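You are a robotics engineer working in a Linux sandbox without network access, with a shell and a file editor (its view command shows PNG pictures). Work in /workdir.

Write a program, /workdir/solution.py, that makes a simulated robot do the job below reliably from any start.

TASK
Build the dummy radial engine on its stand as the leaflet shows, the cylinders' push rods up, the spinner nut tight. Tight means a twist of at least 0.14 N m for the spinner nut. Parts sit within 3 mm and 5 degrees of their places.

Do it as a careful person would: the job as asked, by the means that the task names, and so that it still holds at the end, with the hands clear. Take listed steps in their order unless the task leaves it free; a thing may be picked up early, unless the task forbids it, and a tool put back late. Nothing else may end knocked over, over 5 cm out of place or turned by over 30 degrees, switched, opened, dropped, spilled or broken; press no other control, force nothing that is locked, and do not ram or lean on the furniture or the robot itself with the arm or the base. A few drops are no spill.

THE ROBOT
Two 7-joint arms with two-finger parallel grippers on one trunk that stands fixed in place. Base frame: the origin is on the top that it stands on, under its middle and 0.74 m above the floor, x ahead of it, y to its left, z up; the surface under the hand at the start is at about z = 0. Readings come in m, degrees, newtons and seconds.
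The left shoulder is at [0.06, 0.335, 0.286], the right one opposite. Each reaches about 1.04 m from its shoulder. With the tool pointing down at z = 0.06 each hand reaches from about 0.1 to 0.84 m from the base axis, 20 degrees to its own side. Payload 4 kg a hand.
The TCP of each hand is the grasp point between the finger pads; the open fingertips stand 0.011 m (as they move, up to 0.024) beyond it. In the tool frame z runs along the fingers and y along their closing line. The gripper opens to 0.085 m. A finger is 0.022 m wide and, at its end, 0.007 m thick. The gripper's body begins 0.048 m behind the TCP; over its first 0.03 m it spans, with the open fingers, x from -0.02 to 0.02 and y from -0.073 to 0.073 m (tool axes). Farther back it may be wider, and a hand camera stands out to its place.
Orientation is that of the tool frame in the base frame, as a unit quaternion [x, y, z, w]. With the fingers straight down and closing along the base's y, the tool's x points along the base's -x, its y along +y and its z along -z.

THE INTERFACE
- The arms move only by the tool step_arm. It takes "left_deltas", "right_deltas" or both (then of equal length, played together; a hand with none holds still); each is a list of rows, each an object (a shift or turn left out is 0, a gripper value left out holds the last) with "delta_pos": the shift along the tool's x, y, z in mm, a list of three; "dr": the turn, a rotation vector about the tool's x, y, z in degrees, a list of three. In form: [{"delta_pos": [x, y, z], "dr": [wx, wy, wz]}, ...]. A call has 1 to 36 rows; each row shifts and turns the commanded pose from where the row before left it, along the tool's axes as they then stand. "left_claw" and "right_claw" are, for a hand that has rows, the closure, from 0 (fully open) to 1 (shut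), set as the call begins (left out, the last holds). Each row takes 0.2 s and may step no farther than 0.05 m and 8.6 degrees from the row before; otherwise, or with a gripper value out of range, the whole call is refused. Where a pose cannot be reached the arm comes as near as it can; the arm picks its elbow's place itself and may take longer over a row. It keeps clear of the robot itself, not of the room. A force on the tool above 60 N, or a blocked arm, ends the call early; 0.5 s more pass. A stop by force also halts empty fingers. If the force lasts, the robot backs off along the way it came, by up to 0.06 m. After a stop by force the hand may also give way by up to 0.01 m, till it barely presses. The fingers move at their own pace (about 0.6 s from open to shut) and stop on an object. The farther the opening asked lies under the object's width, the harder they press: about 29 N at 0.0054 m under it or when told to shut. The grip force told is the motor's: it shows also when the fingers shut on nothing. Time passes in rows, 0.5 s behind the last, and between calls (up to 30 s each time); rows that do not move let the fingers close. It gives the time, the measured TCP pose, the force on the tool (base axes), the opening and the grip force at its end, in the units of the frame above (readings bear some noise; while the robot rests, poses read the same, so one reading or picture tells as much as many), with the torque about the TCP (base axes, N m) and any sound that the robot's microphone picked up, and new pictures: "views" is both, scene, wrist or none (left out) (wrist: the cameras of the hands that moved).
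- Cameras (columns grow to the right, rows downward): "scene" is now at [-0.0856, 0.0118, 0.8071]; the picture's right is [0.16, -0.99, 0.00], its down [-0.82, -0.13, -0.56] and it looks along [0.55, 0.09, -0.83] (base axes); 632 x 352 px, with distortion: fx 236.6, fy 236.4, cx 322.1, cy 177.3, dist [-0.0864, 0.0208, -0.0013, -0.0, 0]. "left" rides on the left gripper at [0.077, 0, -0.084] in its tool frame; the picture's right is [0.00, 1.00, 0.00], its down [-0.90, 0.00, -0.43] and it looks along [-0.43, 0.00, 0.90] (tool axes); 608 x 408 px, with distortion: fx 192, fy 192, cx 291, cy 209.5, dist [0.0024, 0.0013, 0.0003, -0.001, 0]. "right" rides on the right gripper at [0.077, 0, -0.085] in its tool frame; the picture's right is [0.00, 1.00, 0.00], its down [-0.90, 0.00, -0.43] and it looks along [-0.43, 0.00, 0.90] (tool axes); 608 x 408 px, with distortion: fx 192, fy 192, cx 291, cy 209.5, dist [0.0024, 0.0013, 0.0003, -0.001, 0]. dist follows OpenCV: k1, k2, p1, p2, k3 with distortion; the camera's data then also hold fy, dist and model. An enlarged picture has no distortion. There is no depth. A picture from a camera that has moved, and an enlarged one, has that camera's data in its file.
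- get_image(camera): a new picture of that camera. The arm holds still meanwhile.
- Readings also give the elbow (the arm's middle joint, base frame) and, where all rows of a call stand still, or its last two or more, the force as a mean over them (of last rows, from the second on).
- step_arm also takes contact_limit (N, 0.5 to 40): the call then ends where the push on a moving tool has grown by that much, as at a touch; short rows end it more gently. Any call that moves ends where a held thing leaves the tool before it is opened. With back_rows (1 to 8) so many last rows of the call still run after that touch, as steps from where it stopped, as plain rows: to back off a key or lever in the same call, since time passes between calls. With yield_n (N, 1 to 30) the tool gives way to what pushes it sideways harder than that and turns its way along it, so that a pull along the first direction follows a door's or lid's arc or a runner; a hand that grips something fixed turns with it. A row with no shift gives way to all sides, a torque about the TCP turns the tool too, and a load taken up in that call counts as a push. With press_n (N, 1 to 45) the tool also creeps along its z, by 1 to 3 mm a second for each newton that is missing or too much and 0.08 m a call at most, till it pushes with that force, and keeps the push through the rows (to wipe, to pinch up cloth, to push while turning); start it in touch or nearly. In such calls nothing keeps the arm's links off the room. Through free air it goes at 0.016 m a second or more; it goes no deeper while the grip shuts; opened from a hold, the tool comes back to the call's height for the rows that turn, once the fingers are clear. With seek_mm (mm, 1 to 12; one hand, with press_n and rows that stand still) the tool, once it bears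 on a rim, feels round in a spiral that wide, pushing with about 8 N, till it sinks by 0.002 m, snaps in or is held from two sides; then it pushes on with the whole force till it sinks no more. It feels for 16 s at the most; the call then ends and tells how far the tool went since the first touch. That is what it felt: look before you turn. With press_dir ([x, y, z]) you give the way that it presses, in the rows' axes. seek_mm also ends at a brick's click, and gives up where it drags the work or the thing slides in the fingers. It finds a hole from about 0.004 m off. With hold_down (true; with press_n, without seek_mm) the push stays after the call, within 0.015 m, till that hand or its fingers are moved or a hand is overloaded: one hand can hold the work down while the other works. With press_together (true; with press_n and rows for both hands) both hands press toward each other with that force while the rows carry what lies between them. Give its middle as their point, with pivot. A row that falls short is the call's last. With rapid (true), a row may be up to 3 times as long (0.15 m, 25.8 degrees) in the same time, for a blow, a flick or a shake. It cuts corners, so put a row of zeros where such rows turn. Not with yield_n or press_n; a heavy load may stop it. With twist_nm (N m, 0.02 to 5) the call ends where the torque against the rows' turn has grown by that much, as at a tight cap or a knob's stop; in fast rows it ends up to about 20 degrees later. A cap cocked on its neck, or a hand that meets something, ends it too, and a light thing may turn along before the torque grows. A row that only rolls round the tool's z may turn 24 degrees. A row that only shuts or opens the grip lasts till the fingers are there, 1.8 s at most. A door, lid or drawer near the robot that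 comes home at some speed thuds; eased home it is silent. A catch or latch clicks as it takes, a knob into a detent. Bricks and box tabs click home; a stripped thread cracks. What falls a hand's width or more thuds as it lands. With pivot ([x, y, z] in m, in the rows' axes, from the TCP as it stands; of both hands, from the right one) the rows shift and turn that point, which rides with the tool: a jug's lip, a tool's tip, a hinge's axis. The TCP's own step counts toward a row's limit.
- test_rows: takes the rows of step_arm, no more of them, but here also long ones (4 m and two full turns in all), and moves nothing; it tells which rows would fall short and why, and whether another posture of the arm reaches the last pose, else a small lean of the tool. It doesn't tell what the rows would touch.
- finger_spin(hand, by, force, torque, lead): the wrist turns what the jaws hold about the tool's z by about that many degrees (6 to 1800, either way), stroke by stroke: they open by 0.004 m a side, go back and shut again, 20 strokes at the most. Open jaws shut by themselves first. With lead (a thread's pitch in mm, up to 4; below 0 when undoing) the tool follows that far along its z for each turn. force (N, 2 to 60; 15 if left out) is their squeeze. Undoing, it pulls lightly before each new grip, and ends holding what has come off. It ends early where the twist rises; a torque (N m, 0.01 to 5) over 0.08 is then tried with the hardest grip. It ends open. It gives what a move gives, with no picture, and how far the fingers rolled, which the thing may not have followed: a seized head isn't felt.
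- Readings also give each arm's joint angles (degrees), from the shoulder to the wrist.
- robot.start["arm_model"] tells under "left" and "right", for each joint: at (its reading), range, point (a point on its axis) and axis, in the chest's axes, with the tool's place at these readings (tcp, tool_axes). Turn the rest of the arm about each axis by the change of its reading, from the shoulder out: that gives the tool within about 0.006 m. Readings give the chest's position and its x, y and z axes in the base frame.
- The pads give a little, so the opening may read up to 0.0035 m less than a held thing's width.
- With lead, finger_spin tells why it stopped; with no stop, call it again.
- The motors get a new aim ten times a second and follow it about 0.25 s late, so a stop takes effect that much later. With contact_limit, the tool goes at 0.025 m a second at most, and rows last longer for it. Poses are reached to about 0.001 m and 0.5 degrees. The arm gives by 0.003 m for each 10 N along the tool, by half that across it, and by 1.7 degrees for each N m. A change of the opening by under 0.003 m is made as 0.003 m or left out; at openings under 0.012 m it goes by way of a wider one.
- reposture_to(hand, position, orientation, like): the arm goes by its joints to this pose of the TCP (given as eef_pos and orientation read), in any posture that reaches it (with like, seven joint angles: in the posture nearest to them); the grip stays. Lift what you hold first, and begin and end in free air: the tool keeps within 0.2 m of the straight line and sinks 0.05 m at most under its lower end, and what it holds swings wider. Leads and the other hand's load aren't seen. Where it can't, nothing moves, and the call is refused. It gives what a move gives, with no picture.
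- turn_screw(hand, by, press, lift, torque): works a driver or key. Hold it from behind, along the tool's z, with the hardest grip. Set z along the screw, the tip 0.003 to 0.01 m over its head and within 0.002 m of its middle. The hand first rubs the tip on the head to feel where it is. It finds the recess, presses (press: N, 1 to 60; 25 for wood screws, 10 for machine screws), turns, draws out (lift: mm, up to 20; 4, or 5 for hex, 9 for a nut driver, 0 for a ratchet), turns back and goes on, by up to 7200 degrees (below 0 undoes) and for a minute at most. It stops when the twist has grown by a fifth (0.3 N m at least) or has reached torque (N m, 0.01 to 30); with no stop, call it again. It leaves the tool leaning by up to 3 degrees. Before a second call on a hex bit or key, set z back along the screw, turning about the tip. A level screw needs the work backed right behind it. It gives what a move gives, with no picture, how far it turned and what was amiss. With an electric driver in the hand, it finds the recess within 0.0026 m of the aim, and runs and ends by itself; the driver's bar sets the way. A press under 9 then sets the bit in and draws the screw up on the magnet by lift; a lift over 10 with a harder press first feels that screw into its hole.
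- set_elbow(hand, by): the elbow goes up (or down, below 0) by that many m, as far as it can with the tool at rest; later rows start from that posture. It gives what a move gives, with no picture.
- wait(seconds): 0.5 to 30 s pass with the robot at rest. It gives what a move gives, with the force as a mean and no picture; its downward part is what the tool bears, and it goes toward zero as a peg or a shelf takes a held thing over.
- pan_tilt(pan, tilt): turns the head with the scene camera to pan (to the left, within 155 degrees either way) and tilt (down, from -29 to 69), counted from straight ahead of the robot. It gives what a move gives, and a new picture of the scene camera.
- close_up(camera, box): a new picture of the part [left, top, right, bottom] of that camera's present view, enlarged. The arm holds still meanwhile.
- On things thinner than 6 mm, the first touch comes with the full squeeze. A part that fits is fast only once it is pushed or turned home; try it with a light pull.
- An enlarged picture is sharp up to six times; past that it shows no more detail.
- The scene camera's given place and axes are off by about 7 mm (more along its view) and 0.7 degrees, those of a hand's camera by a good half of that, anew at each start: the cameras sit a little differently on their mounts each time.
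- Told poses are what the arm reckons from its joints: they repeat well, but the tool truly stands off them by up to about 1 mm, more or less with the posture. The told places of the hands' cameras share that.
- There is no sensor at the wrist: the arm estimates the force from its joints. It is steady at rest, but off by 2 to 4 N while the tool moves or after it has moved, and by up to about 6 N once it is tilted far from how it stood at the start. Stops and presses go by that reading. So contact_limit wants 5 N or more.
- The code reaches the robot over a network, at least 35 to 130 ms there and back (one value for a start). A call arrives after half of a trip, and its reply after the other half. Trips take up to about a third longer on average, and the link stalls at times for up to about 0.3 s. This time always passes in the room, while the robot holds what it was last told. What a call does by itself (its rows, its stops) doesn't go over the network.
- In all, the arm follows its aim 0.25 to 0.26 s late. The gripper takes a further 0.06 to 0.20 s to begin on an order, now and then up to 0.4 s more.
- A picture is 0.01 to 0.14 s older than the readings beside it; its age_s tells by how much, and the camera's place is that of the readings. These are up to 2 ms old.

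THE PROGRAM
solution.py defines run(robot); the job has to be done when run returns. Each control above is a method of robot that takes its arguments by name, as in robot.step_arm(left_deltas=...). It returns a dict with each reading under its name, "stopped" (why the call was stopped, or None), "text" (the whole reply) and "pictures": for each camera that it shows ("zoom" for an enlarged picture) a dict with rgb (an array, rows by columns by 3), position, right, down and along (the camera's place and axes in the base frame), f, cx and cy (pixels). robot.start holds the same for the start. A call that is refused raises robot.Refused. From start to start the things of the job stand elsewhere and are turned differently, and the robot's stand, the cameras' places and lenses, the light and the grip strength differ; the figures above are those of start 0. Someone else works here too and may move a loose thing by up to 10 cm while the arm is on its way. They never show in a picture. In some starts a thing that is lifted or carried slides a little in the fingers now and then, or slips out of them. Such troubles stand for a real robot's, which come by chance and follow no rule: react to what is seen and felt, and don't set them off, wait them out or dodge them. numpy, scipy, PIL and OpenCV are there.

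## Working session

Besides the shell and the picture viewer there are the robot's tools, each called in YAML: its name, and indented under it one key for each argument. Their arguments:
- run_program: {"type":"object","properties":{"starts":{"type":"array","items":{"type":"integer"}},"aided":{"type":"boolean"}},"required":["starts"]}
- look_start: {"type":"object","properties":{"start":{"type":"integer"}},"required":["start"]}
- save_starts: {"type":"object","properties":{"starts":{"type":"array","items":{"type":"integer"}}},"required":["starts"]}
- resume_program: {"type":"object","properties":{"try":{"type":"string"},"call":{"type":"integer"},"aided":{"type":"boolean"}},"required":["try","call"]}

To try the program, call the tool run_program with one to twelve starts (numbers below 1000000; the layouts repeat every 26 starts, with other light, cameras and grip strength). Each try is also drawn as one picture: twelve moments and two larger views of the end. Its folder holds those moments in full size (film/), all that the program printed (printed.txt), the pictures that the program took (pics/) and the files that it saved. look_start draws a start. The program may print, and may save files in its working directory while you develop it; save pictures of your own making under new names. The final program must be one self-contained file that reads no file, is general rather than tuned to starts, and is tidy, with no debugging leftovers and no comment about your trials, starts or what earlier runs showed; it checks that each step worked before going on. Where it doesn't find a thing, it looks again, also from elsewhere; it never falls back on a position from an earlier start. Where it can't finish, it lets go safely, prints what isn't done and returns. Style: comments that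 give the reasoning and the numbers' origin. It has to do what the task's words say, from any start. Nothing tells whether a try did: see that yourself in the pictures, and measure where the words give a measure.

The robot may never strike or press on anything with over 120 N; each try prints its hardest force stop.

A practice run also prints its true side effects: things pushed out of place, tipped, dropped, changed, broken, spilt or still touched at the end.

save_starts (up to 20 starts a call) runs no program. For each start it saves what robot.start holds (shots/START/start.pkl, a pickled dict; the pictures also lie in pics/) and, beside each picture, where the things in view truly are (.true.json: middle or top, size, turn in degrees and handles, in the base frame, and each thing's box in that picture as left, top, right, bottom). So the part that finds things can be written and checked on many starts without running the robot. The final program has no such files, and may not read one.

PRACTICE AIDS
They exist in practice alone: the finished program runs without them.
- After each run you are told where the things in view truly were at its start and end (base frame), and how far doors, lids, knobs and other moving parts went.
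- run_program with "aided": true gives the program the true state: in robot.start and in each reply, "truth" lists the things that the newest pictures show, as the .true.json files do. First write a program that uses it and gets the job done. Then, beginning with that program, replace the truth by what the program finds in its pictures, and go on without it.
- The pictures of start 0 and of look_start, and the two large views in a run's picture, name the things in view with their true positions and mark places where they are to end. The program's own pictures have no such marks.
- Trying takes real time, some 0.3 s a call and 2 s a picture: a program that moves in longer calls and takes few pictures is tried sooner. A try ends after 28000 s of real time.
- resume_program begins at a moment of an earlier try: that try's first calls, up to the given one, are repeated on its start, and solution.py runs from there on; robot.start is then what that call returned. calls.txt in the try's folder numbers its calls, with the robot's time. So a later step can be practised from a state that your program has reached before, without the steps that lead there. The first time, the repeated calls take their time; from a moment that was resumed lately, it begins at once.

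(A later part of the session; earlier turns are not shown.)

View /workdir/tmp/m.png

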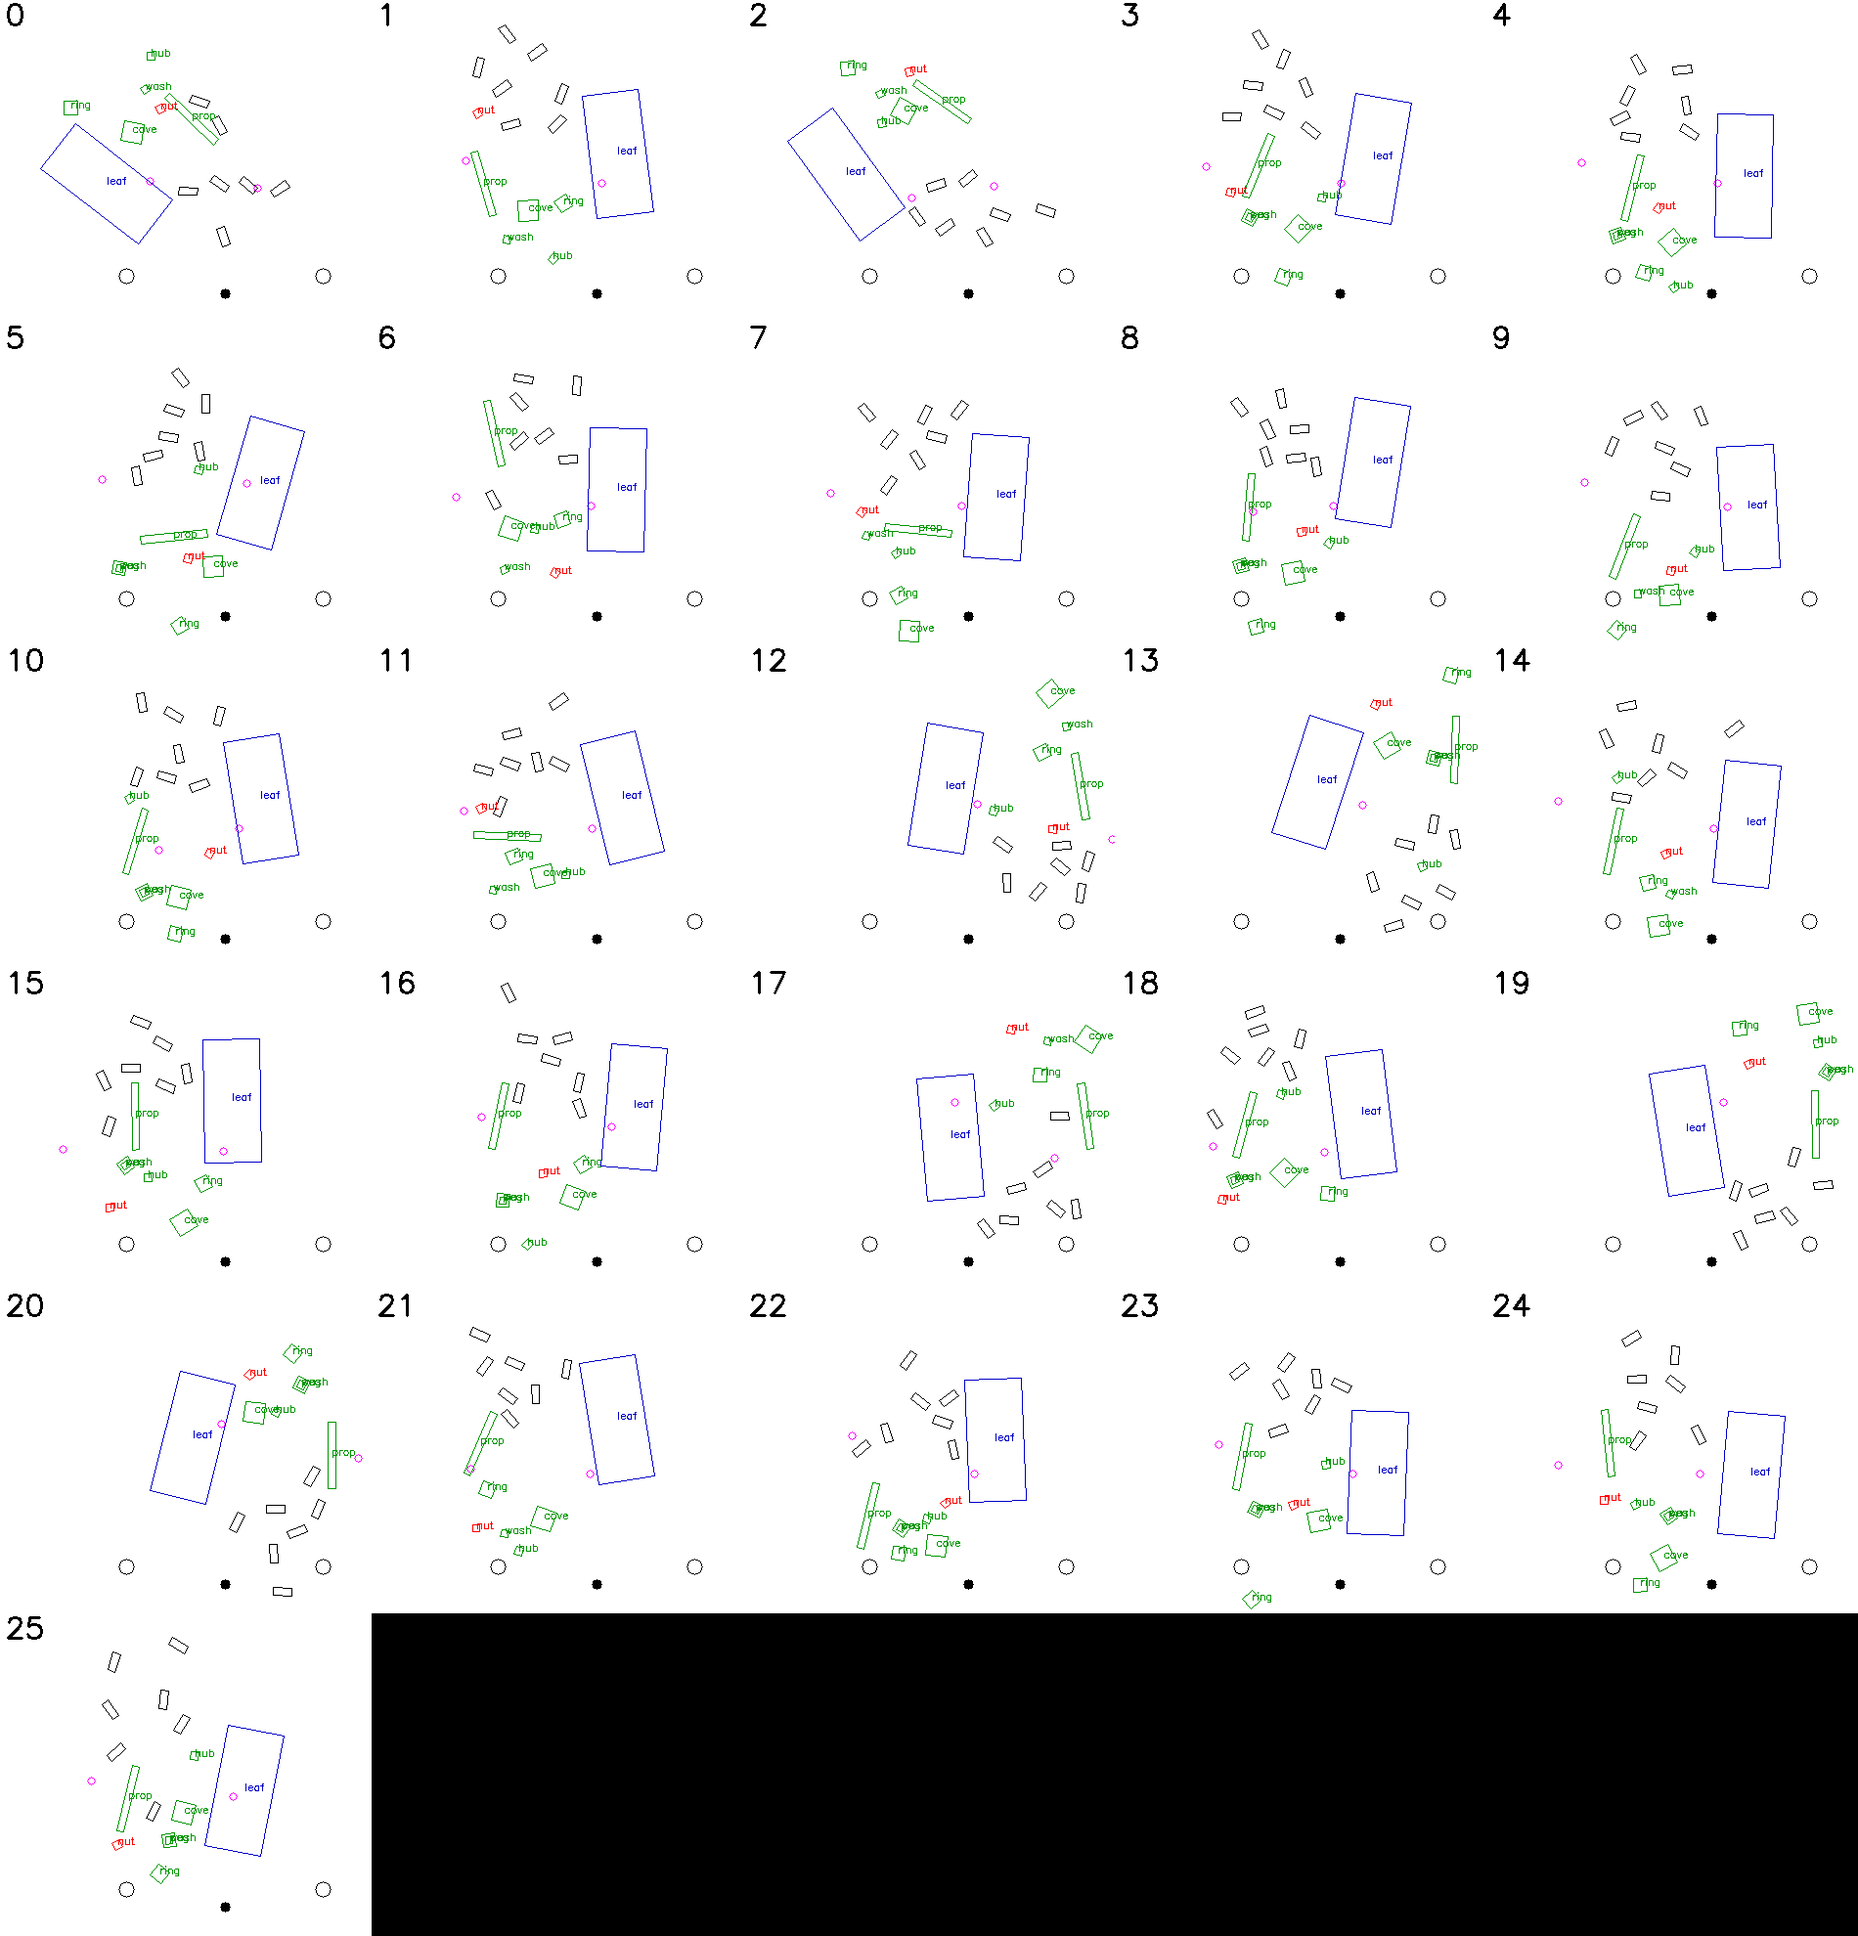

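```bash
cd /workdir; cat > lib0.py <<'E'
import numpy as np, cv2
from scipy.spatial.transform import Rotation as Rot
def pose(r,h):
    return np.array(r[h+'_eef_pos'],float), Rot.from_quat(r[h+'_orientation']).as_matrix()
def down(yaw):
    # tool z down; tool x points along heading yaw (deg)
    a=np.radians(yaw); x=np.array([np.cos(a),np.sin(a),0]); z=np.array([0,0,-1.]); return np.column_stack([x,np.cross(z,x),z])
def rows(p0,R0,p1,R1,step=0.04,ang=8):
    rv=Rot.from_matrix(R0.T@R1).as_rotvec()
    n=max(1,int(np.ceil(max(np.linalg.norm(p1-p0)/step,np.degrees(np.linalg.norm(rv))/ang))))
    out=[];R=R0
    for i in range(n):
        out.append({'delta_pos':(R.T@(p1-p0)/n*1000).tolist(),'dr':np.degrees(rv/n).tolist()})
        R=R@Rot.from_rotvec(rv/n).as_matrix()
    return out
class A:
    def __init__(s,robot): s.r=robot; s.s=robot.start
    def go(s,h,p,R,**k):
        p0,R0=pose(s.s,h); rr=rows(p0,R0,np.array(p,float),R)
        for i in range(0,len(rr),36):
            s.s=s.r.step_arm(**{h+'_deltas':rr[i:i+36]},**k)
        print('go',np.round(p,4),s.s[h+'_eef_pos'],s.s['stopped'],s.s[h+'_joint angles'])
        return s.s
E
cat lib0.py > solution.py; cat >> solution.py <<'E'
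def run(robot):
    a=A(robot)
    r=robot.close_up(camera='scene',box=[380,90,520,250]); print(r['text']); print({k:(v if k!='rgb' else v.shape) for k,v in r['pictures']['zoom'].items()})
    a.go('right',[0.35,-0.35,0.42],down(180))
    r=robot.close_up(camera='scene',box=[380,90,520,250])
    # left hand looks at leaflet
    a.go('left',[0.47,0.25,0.25],down(90),views='wrist')
    r=robot.close_up(camera='left',box=[100,130,490,408]); print(r['text']); print({k:(v if k!='rgb' else v.shape) for k,v in r['pictures']['zoom'].items()})
    R=down(90)@Rot.from_euler('y',-35,degrees=True).as_matrix()
    a.go('left',[0.47,0.17,0.22],R,views='wrist')
    for b in [[130,60,290,180],[220,60,380,180],[310,60,470,180],[130,150,290,270],[220,150,380,270],[310,150,470,270]]:
        robot.close_up(camera='left',box=b)
E
```

```text
(no output)
```

run_program:
  starts: [1]

```text
start 1: the program ran to its end; ended at 9 s after 12 calls; force stops 0; side effects: none; picture: runs/004_start1/film.png
truly, at the start (base frame, m): finned cylinder middle [0.883, 0.304, 0.015], turned 37.0 degrees; finned cylinder middle [0.575, 0.292, 0.015], turned -74.0 degrees; finned cylinder middle [0.698, 0.323, 0.015], turned -54.0 degrees; finned cylinder middle [0.77, 0.402, 0.015], turned 164.0 degrees; finned cylinder middle [0.577, 0.134, 0.015], turned -45.0 degrees; finned cylinder middle [0.68, 0.118, 0.015], turned -22.0 degrees; finned cylinder middle [0.822, 0.203, 0.015], turned -54.0 degrees; crankcase cover middle [0.281, 0.233, 0.015], turned -178.0 degrees; ignition ring middle [0.306, 0.113, 0.005], turned -147.0 degrees; drive hub middle [0.117, 0.148, 0.006], turned 49.0 degrees; wooden propeller middle [0.373, 0.386, 0.006], turned 16.0 degrees; propeller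 washer middle [0.183, 0.305, 0.016], turned 171.0 degrees; spinner nut middle [0.614, 0.405, 0.013], turned -148.0 degrees; leaflet middle [0.474, -0.072, 0.133], turned -173.0 degrees
truly, at the end (base frame, m): finned cylinder middle [0.883, 0.304, 0.015], turned 37.0 degrees; finned cylinder middle [0.575, 0.292, 0.015], turned -74.0 degrees; finned cylinder middle [0.698, 0.323, 0.015], turned -54.0 degrees; finned cylinder middle [0.77, 0.402, 0.015], turned 164.0 degrees; finned cylinder middle [0.577, 0.134, 0.015], turned -45.0 degrees; finned cylinder middle [0.68, 0.118, 0.015], turned -22.0 degrees; finned cylinder middle [0.822, 0.203, 0.015], turned -54.0 degrees; crankcase cover middle [0.281, 0.233, 0.015], turned -178.0 degrees; ignition ring middle [0.306, 0.113, 0.005], turned -147.0 degrees; drive hub middle [0.117, 0.148, 0.006], turned 49.0 degrees; wooden propeller middle [0.373, 0.386, 0.006], turned 16.0 degrees; propeller washer middle [0.183, 0.305, 0.016], turned 171.0 degrees; spinner nut middle [0.614, 0.405, 0.013], turned -148.0 degrees; leaflet middle [0.474, -0.072, 0.133], turned -173.0 degrees; washer peg middle [0.183, 0.305, 0.011], turned 171.0 degrees
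2.11 times; it has an f, cx and cy of its own
{'position': array([-0.0932,  0.0337,  0.8066]), 'right': array([ 0.4498, -0.8931,  0.    ]), 'down': array([-0.7458, -0.3756, -0.5502]), 'along': array([ 0.4914,  0.2475, -0.835 ]), 'f': 672.5, 'cx': 37.5, 'cy': 191.1, 'age_s': 0.043, 'rgb': (351, 632, 3)}
go [ 0.35 -0.35  0.42] [0.3512, -0.3513, 0.4174] stopped in row 9 (right hand): the arm was blocked (upper arm on something outside); the commanded pose is now the measured one [59.6, -7.7, 55.2, 90.3, 6.9, 94.6, 175.2]
go [0.47 0.25 0.25] [0.4695, 0.2496, 0.2497] None [31.1, 18.9, 27.3, 96.4, -9.4, 67.3, -91.0]
1.48 times; it has an f, cx and cy of its own
{'position': array([0.4707, 0.3263, 0.3335]), 'right': array([ 1.    , -0.0051, -0.0027]), 'down': array([-0.0034, -0.901 ,  0.4338]), 'along': array([-0.0046, -0.4338, -0.901 ]), 'f': 283.8, 'cx': 297.2, 'cy': 117.5, 'age_s': 0.023, 'rgb': (410, 608, 3)}
go [0.47 0.17 0.22] [0.4709, 0.1704, 0.2204] None [10.3, 23.4, 17.4, 106.4, -47.0, 64.6, -58.1]
```

```bash
cd /workdir; ls -R runs/004_start1; cat runs/004_start1/calls.txt; head -c 1500 runs/004_start1/printed.txt
```

```text
runs/004_start1:
calls.txt
film
film.png
pics
printed.txt
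solution.py

runs/004_start1/film:
00_0s.png
01_0s.png
02_0s.png
03_7s.png
04_7s.png
05_7s.png
06_7s.png
07_7s.png
08_7s.png
09_9s.png
10_9s.png
11_9s.png

runs/004_start1/pics:
000_left.json
000_left.png
000_right.json
000_right.png
000_scene.json
000_scene.png
001_zoom.json
001_zoom.png
003_zoom.json
003_zoom.png
004_left.json
004_left.png
006_zoom.json
006_zoom.png
007_left.json
007_left.png
008_zoom.json
008_zoom.png
009_zoom.json
009_zoom.png
010_zoom.json
010_zoom.png
011_zoom.json
011_zoom.png
012_zoom.json
012_zoom.png
013_zoom.json
013_zoom.png
1 0.1 s close_up
2 3.7 s step_arm
3 3.8 s close_up
4 6.8 s step_arm
5 6.9 s close_up
6 8.6 s step_arm
7 8.7 s close_up
8 8.8 s close_up
9 8.9 s close_up
10 9.0 s close_up
11 9.1 s close_up
12 9.2 s close_up
2.11 times; it has an f, cx and cy of its own
{'position': array([-0.0932,  0.0337,  0.8066]), 'right': array([ 0.4498, -0.8931,  0.    ]), 'down': array([-0.7458, -0.3756, -0.5502]), 'along': array([ 0.4914,  0.2475, -0.835 ]), 'f': 672.5, 'cx': 37.5, 'cy': 191.1, 'age_s': 0.043, 'rgb': (351, 632, 3)}
go [ 0.35 -0.35  0.42] [0.3512, -0.3513, 0.4174] stopped in row 9 (right hand): the arm was blocked (upper arm on something outside); the commanded pose is now the measured one [59.6, -7.7, 55.2, 90.3, 6.9, 94.6, 175.2]
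go [0.47 0.25 0.25] [0.4695, 0.2496, 0.2497] None [31.1, 18.9, 27.3, 96.4, -9.4, 67.3, -91.0]
1.48 times; it has an f, cx and cy of its own
{'position': array([0.4707, 0.3263, 0.3335]), 'right': array([ 1.    , -0.0051, -0.0027]), 'down': array([-0.0034, -0.901 ,  0.4338]), 'along': array([-0.0046, -0.4338, -0.901 ]), 'f': 283.8, 'cx': 297.2, 'cy': 117.5, 'age_s': 0.023, 'rgb': (410, 608, 3)}
go [0.47 0.17 0.22] [0.4709, 0.1704, 0.2204] None [10.3, 23.4, 17.4, 106.4, -47.0, 64.6, -58.1]
```

View /workdir/runs/004_start1/film.png

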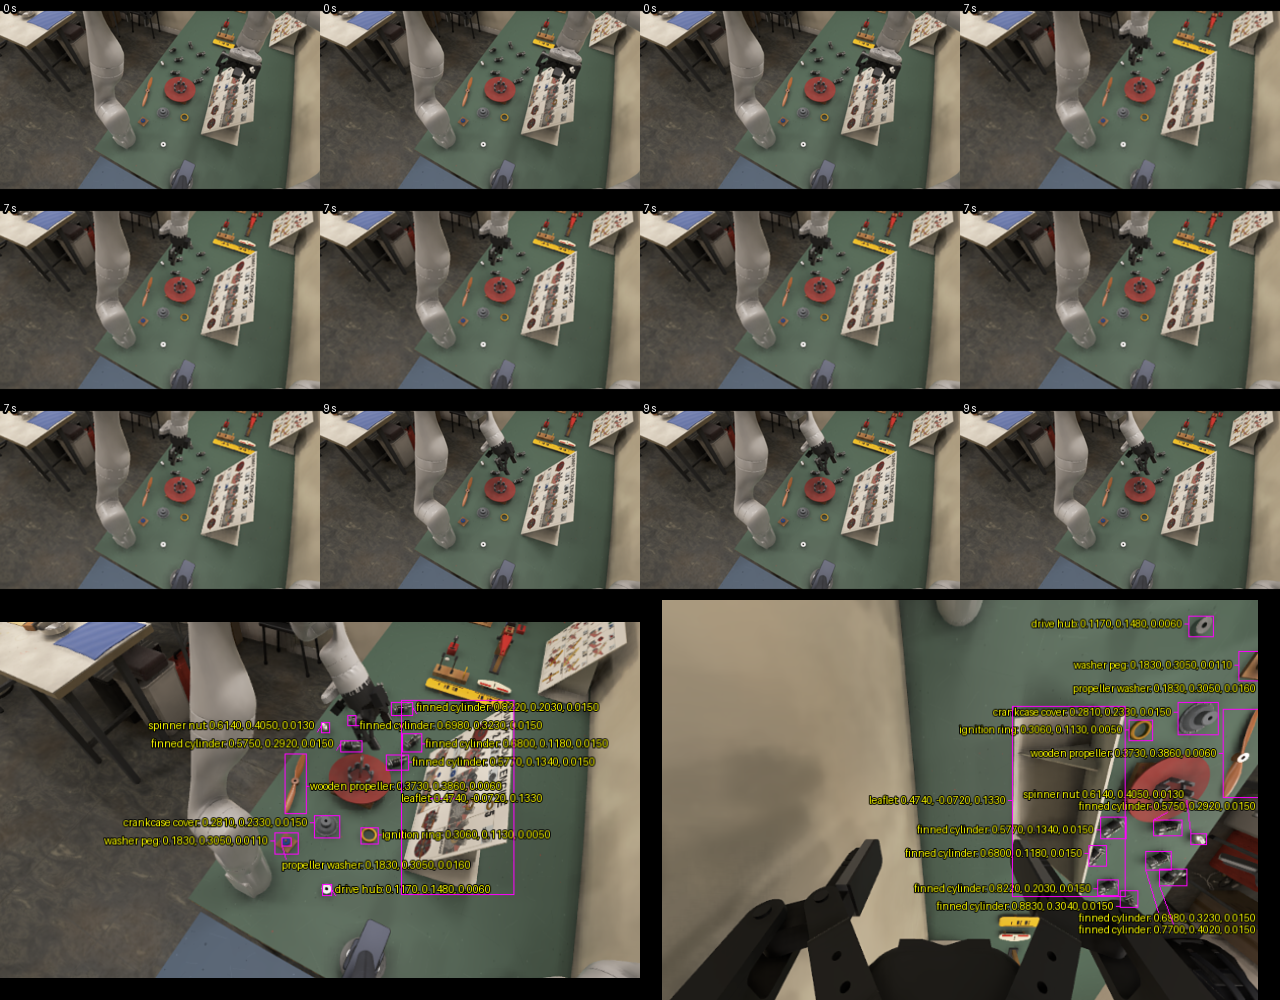

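```bash
cd /workdir; python3 -c "
import cv2,numpy as np
d='runs/004_start1/pics/'
L=[cv2.resize(cv2.imread(d+f'{i:03d}_zoom.png'),(608,456)) for i in range(8,14)]
cv2.imwrite('tmp/m.png',np.vstack([np.hstack(L[:3]),np.hstack(L[3:])]))
cv2.imwrite('tmp/m2.png',np.hstack([cv2.imread(d+'007_left.png'),cv2.imread(d+'004_left.png')]))
"
```

```text
(no output)
```

View /workdir/tmp/m.png

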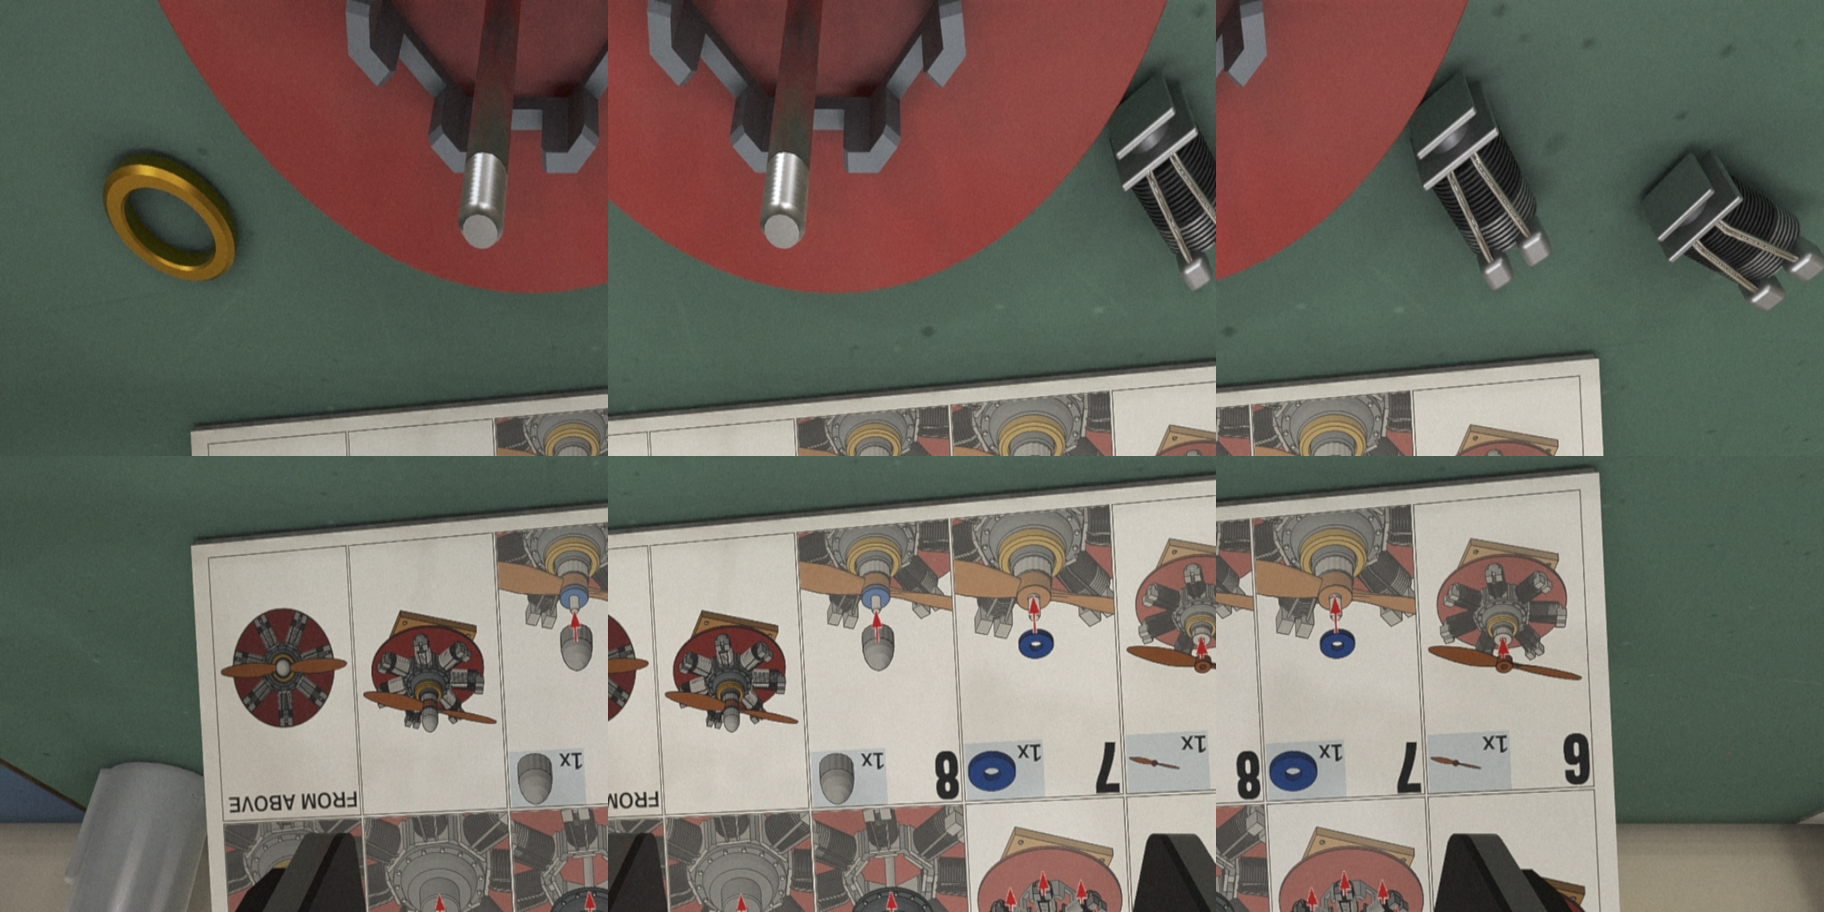

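View /workdir/tmp/m2.png

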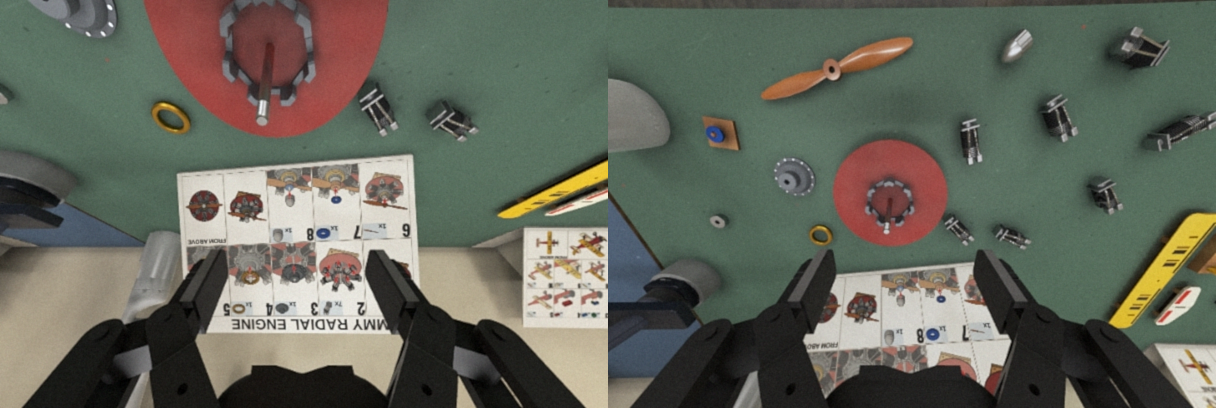

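```bash
cd /workdir; cat >> lib0.py <<'E'
def proj(pic,P):
    d=np.array(P,float)-pic['position']; z=d@pic['along']
    return np.array([pic['cx']+pic['f']*(d@pic['right'])/z,pic['cy']+pic['f']*(d@pic['down'])/z]),z
CAM=np.array([0.077,0,-0.084])
def cam_pose(campos,yaw,pitch):
    # pitch 0 = camera axis straight down
    R=down(yaw)@Rot.from_euler('y',25.5-pitch,degrees=True).as_matrix()
    return np.array(campos)-R@CAM,R
def zoom_at(robot,h,pic,P,size):
    uv,z=proj(pic,P); w=size/z*pic['f']/2; hh=w*408/608
    return robot.close_up(camera=h,box=[int(uv[0]-w),int(uv[1]-hh),int(uv[0]+w),int(uv[1]+hh)])
E
cat lib0.py > solution.py; cat >> solution.py <<'E'
def run(robot):
    a=A(robot)
    a.go('left',[0.47,0.3,0.35],down(90))
    R=down(90)@Rot.from_euler('y',-62,degrees=True).as_matrix()
    a.go('left',[0.47,0.17,0.25],R,views='wrist')
    for y in (90,150,210):
      for x in (150,240,330):
        robot.close_up(camera='left',box=[x,y,x+120,y+80])
    a.go('left',[0.47,0.3,0.3],down(90))
    S=[0.45,0.215,0.04]
    r=a.go('left',*cam_pose([0.45,0.22,0.26],90,0),views='wrist')
    zoom_at(robot,'left',r['pictures']['left'],S,0.3)
    zoom_at(robot,'left',r['pictures']['left'],S,0.13)
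    r=a.go('left',*cam_pose([0.45,0.45,0.16],90,50),views='wrist')
    zoom_at(robot,'left',r['pictures']['left'],S,0.3)
    zoom_at(robot,'left',r['pictures']['left'],S,0.15)
    for P in ([0.575,0.292,0.015],[0.614,0.405,0.013],[0.373,0.386,0.006],[0.281,0.233,0.015]):
        P=np.array(P)
        a.go('left',P+[0,0.05,0.2],down(90))
        r=a.go('left',*cam_pose(P+[0,0,0.17],90,15),views='wrist')
        zoom_at(robot,'left',r['pictures']['left'],P,0.12)
        r=a.go('left',*cam_pose(P+[0,0.2,0.13],90,45),views='wrist')
        zoom_at(robot,'left',r['pictures']['left'],P,0.13)
    for P in ([0.183,0.305,0.016],[0.117,0.148,0.006],[0.306,0.113,0.005]):
        zoom_at(robot,'left',r['pictures']['left'],P,0.12)
E
```

```text
(no output)
```

run_program:
  starts: [1]

```text
start 1: the program ran to its end; ended at 37 s after 41 calls; force stops 0; side effects: none; picture: runs/005_start1/film.png
truly, at the start (base frame, m): finned cylinder middle [0.883, 0.304, 0.015], turned 37.0 degrees; finned cylinder middle [0.575, 0.292, 0.015], turned -74.0 degrees; finned cylinder middle [0.698, 0.323, 0.015], turned -54.0 degrees; finned cylinder middle [0.77, 0.402, 0.015], turned 164.0 degrees; finned cylinder middle [0.577, 0.134, 0.015], turned -45.0 degrees; finned cylinder middle [0.68, 0.118, 0.015], turned -22.0 degrees; finned cylinder middle [0.822, 0.203, 0.015], turned -54.0 degrees; crankcase cover middle [0.281, 0.233, 0.015], turned -178.0 degrees; ignition ring middle [0.306, 0.113, 0.005], turned -147.0 degrees; drive hub middle [0.117, 0.148, 0.006], turned 49.0 degrees; wooden propeller middle [0.373, 0.386, 0.006], turned 16.0 degrees; propeller washer middle [0.183, 0.305, 0.016], turned 171.0 degrees; spinner nut middle [0.614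, 0.405, 0.013], turned -148.0 degrees; leaflet middle [0.474, -0.072, 0.133], turned -173.0 degrees
truly, at the end (base frame, m): finned cylinder middle [0.883, 0.304, 0.015], turned 37.0 degrees; finned cylinder middle [0.575, 0.292, 0.015], turned -74.0 degrees; finned cylinder middle [0.698, 0.323, 0.015], turned -54.0 degrees; finned cylinder middle [0.77, 0.402, 0.015], turned 164.0 degrees; finned cylinder middle [0.577, 0.134, 0.015], turned -45.0 degrees; finned cylinder middle [0.68, 0.118, 0.015], turned -22.0 degrees; finned cylinder middle [0.822, 0.203, 0.015], turned -54.0 degrees; crankcase cover middle [0.281, 0.233, 0.015], turned -178.0 degrees; ignition ring middle [0.306, 0.113, 0.005], turned -147.0 degrees; drive hub middle [0.117, 0.148, 0.006], turned 49.0 degrees; wooden propeller middle [0.373, 0.386, 0.006], turned 16.0 degrees; propeller washer middle [0.183, 0.305, 0.016], turned 171.0 degrees; spinner nut middle [0.614, 0.405, 0.013], turned -148.0 degrees; washer peg middle [0.183, 0.305, 0.011], turned 171.0 degrees; leaflet middle [0.474, -0.072, 0.133], turned -173.0 degrees
go [0.47 0.3  0.35] [0.4696, 0.3, 0.3505] None [26.9, 14.1, 30.6, 83.7, -7.3, 84.1, -86.4]
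go [0.47 0.17 0.25] [0.4696, 0.1703, 0.2491] None [-1.5, 33.4, 20.1, 108.8, -65.5, 86.5, -33.9]
go [0.47 0.3  0.3 ] [0.4701, 0.3005, 0.3] None [28.1, 15.8, 32.5, 91.4, -9.2, 75.4, -84.4]
go [0.45   0.1867 0.151 ] [0.4497, 0.1875, 0.1496] None [56.4, 37.4, 32.9, 96.7, 4.2, 63.0, -119.6]
go [0.45   0.3451 0.1155] [0.4506, 0.3448, 0.1157] None [-22.3, 31.8, -2.8, 109.9, -28.2, 50.7, -49.8]
go [0.575 0.342 0.215] [0.5749, 0.3423, 0.2145] None [3.9, 32.2, 9.2, 80.1, -5.6, 68.2, -83.9]
go [0.575  0.2316 0.0884] [0.5757, 0.2314, 0.0887] None [24.8, 44.3, 13.8, 84.7, 1.1, 54.5, -105.0]
go [0.575  0.3914 0.0915] [0.5743, 0.3904, 0.0911] None [-21.4, 45.4, -5.9, 84.4, -17.5, 57.5, -62.5]
go [0.614 0.455 0.213] [0.6137, 0.4561, 0.2119] None [-10.4, 39.1, 5.1, 67.7, -3.5, 73.2, -74.9]
go [0.614  0.3446 0.0864] [0.6137, 0.3453, 0.087] None [9.1, 46.1, 9.2, 80.5, 4.6, 54.6, -95.6]
go [0.614  0.5044 0.0895] [0.6138, 0.5051, 0.0908] None [-29.3, 54.7, -6.0, 63.4, -12.9, 71.0, -59.3]
go [0.373 0.436 0.206] [0.373, 0.4365, 0.2051] None [-20.7, 10.4, -1.7, 115.8, 0.1, 53.6, -71.1]
go [0.373  0.3256 0.0794] [0.3716, 0.3251, 0.0793] None [12.4, 25.4, 1.9, 128.4, 19.3, 29.9, -117.3]
go [0.373  0.4854 0.0825] [0.3726, 0.485, 0.0832] None [-56.9, 36.1, -24.1, 112.8, -3.1, 44.8, -51.8]
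go [0.281 0.283 0.215] [0.2816, 0.284, 0.2151] None [-29.0, -4.0, -37.3, 128.3, -3.0, 55.1, -96.5]
go [0.281  0.1726 0.0884] [0.2813, 0.1721, 0.0878] None [23.8, 26.1, -25.9, 128.9, 29.0, 39.5, -162.9]
go [0.281  0.3324 0.0915] [0.2814, 0.3315, 0.0914] None [-66.0, 31.3, -53.7, 140.0, 13.1, 26.4, -86.1]
```

```bash
cd /workdir; cat > mont.py <<'E'
import cv2,numpy as np,sys,glob
def mont(files,cols=3,out='tmp/m.png',flip=False,size=(608,408)):
    L=[]
    for f in files:
        im=cv2.imread(f) if isinstance(f,str) else f
        im=cv2.resize(im,size,interpolation=cv2.INTER_AREA)
        if flip: im=im[::-1,::-1].copy()
        if isinstance(f,str): cv2.putText(im,f.split('/')[-1][:-4],(3,14),0,.5,(0,255,255),1)
        L.append(im)
    while len(L)%cols: L.append(L[0]*0)
    cv2.imwrite(out,np.vstack([np.hstack(L[i:i+cols]) for i in range(0,len(L),cols)]))
if __name__=='__main__':
    mont(sys.argv[2:],int(sys.argv[1]))
E
ls runs/005_start1/pics/*.png | xargs -n1 basename | tr '\n' ' '; python3 -c "
from mont import *
f=sorted(glob.glob('runs/005_start1/pics/*zoom.png'))
mont(f[:9][::-1],3,flip=True)
mont(f[9:13],2,'tmp/m2.png',flip=True,size=(912,612))
mont(f[13:],3,'tmp/m3.png',flip=True)
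"
```

```text
000_left.png 000_right.png 000_scene.png 002_left.png 004_zoom.png 005_zoom.png 006_zoom.png 007_zoom.png 008_zoom.png 009_zoom.png 010_zoom.png 011_zoom.png 012_zoom.png 014_left.png 015_zoom.png 016_zoom.png 017_left.png 019_zoom.png 020_zoom.png 022_left.png 023_zoom.png 024_left.png 025_zoom.png 028_left.png 029_zoom.png 030_left.png 032_zoom.png 034_left.png 035_zoom.png 036_left.png 038_zoom.png 040_left.png 041_zoom.png 042_left.png 044_zoom.png 045_zoom.png 046_zoom.png 047_zoom.png 
```

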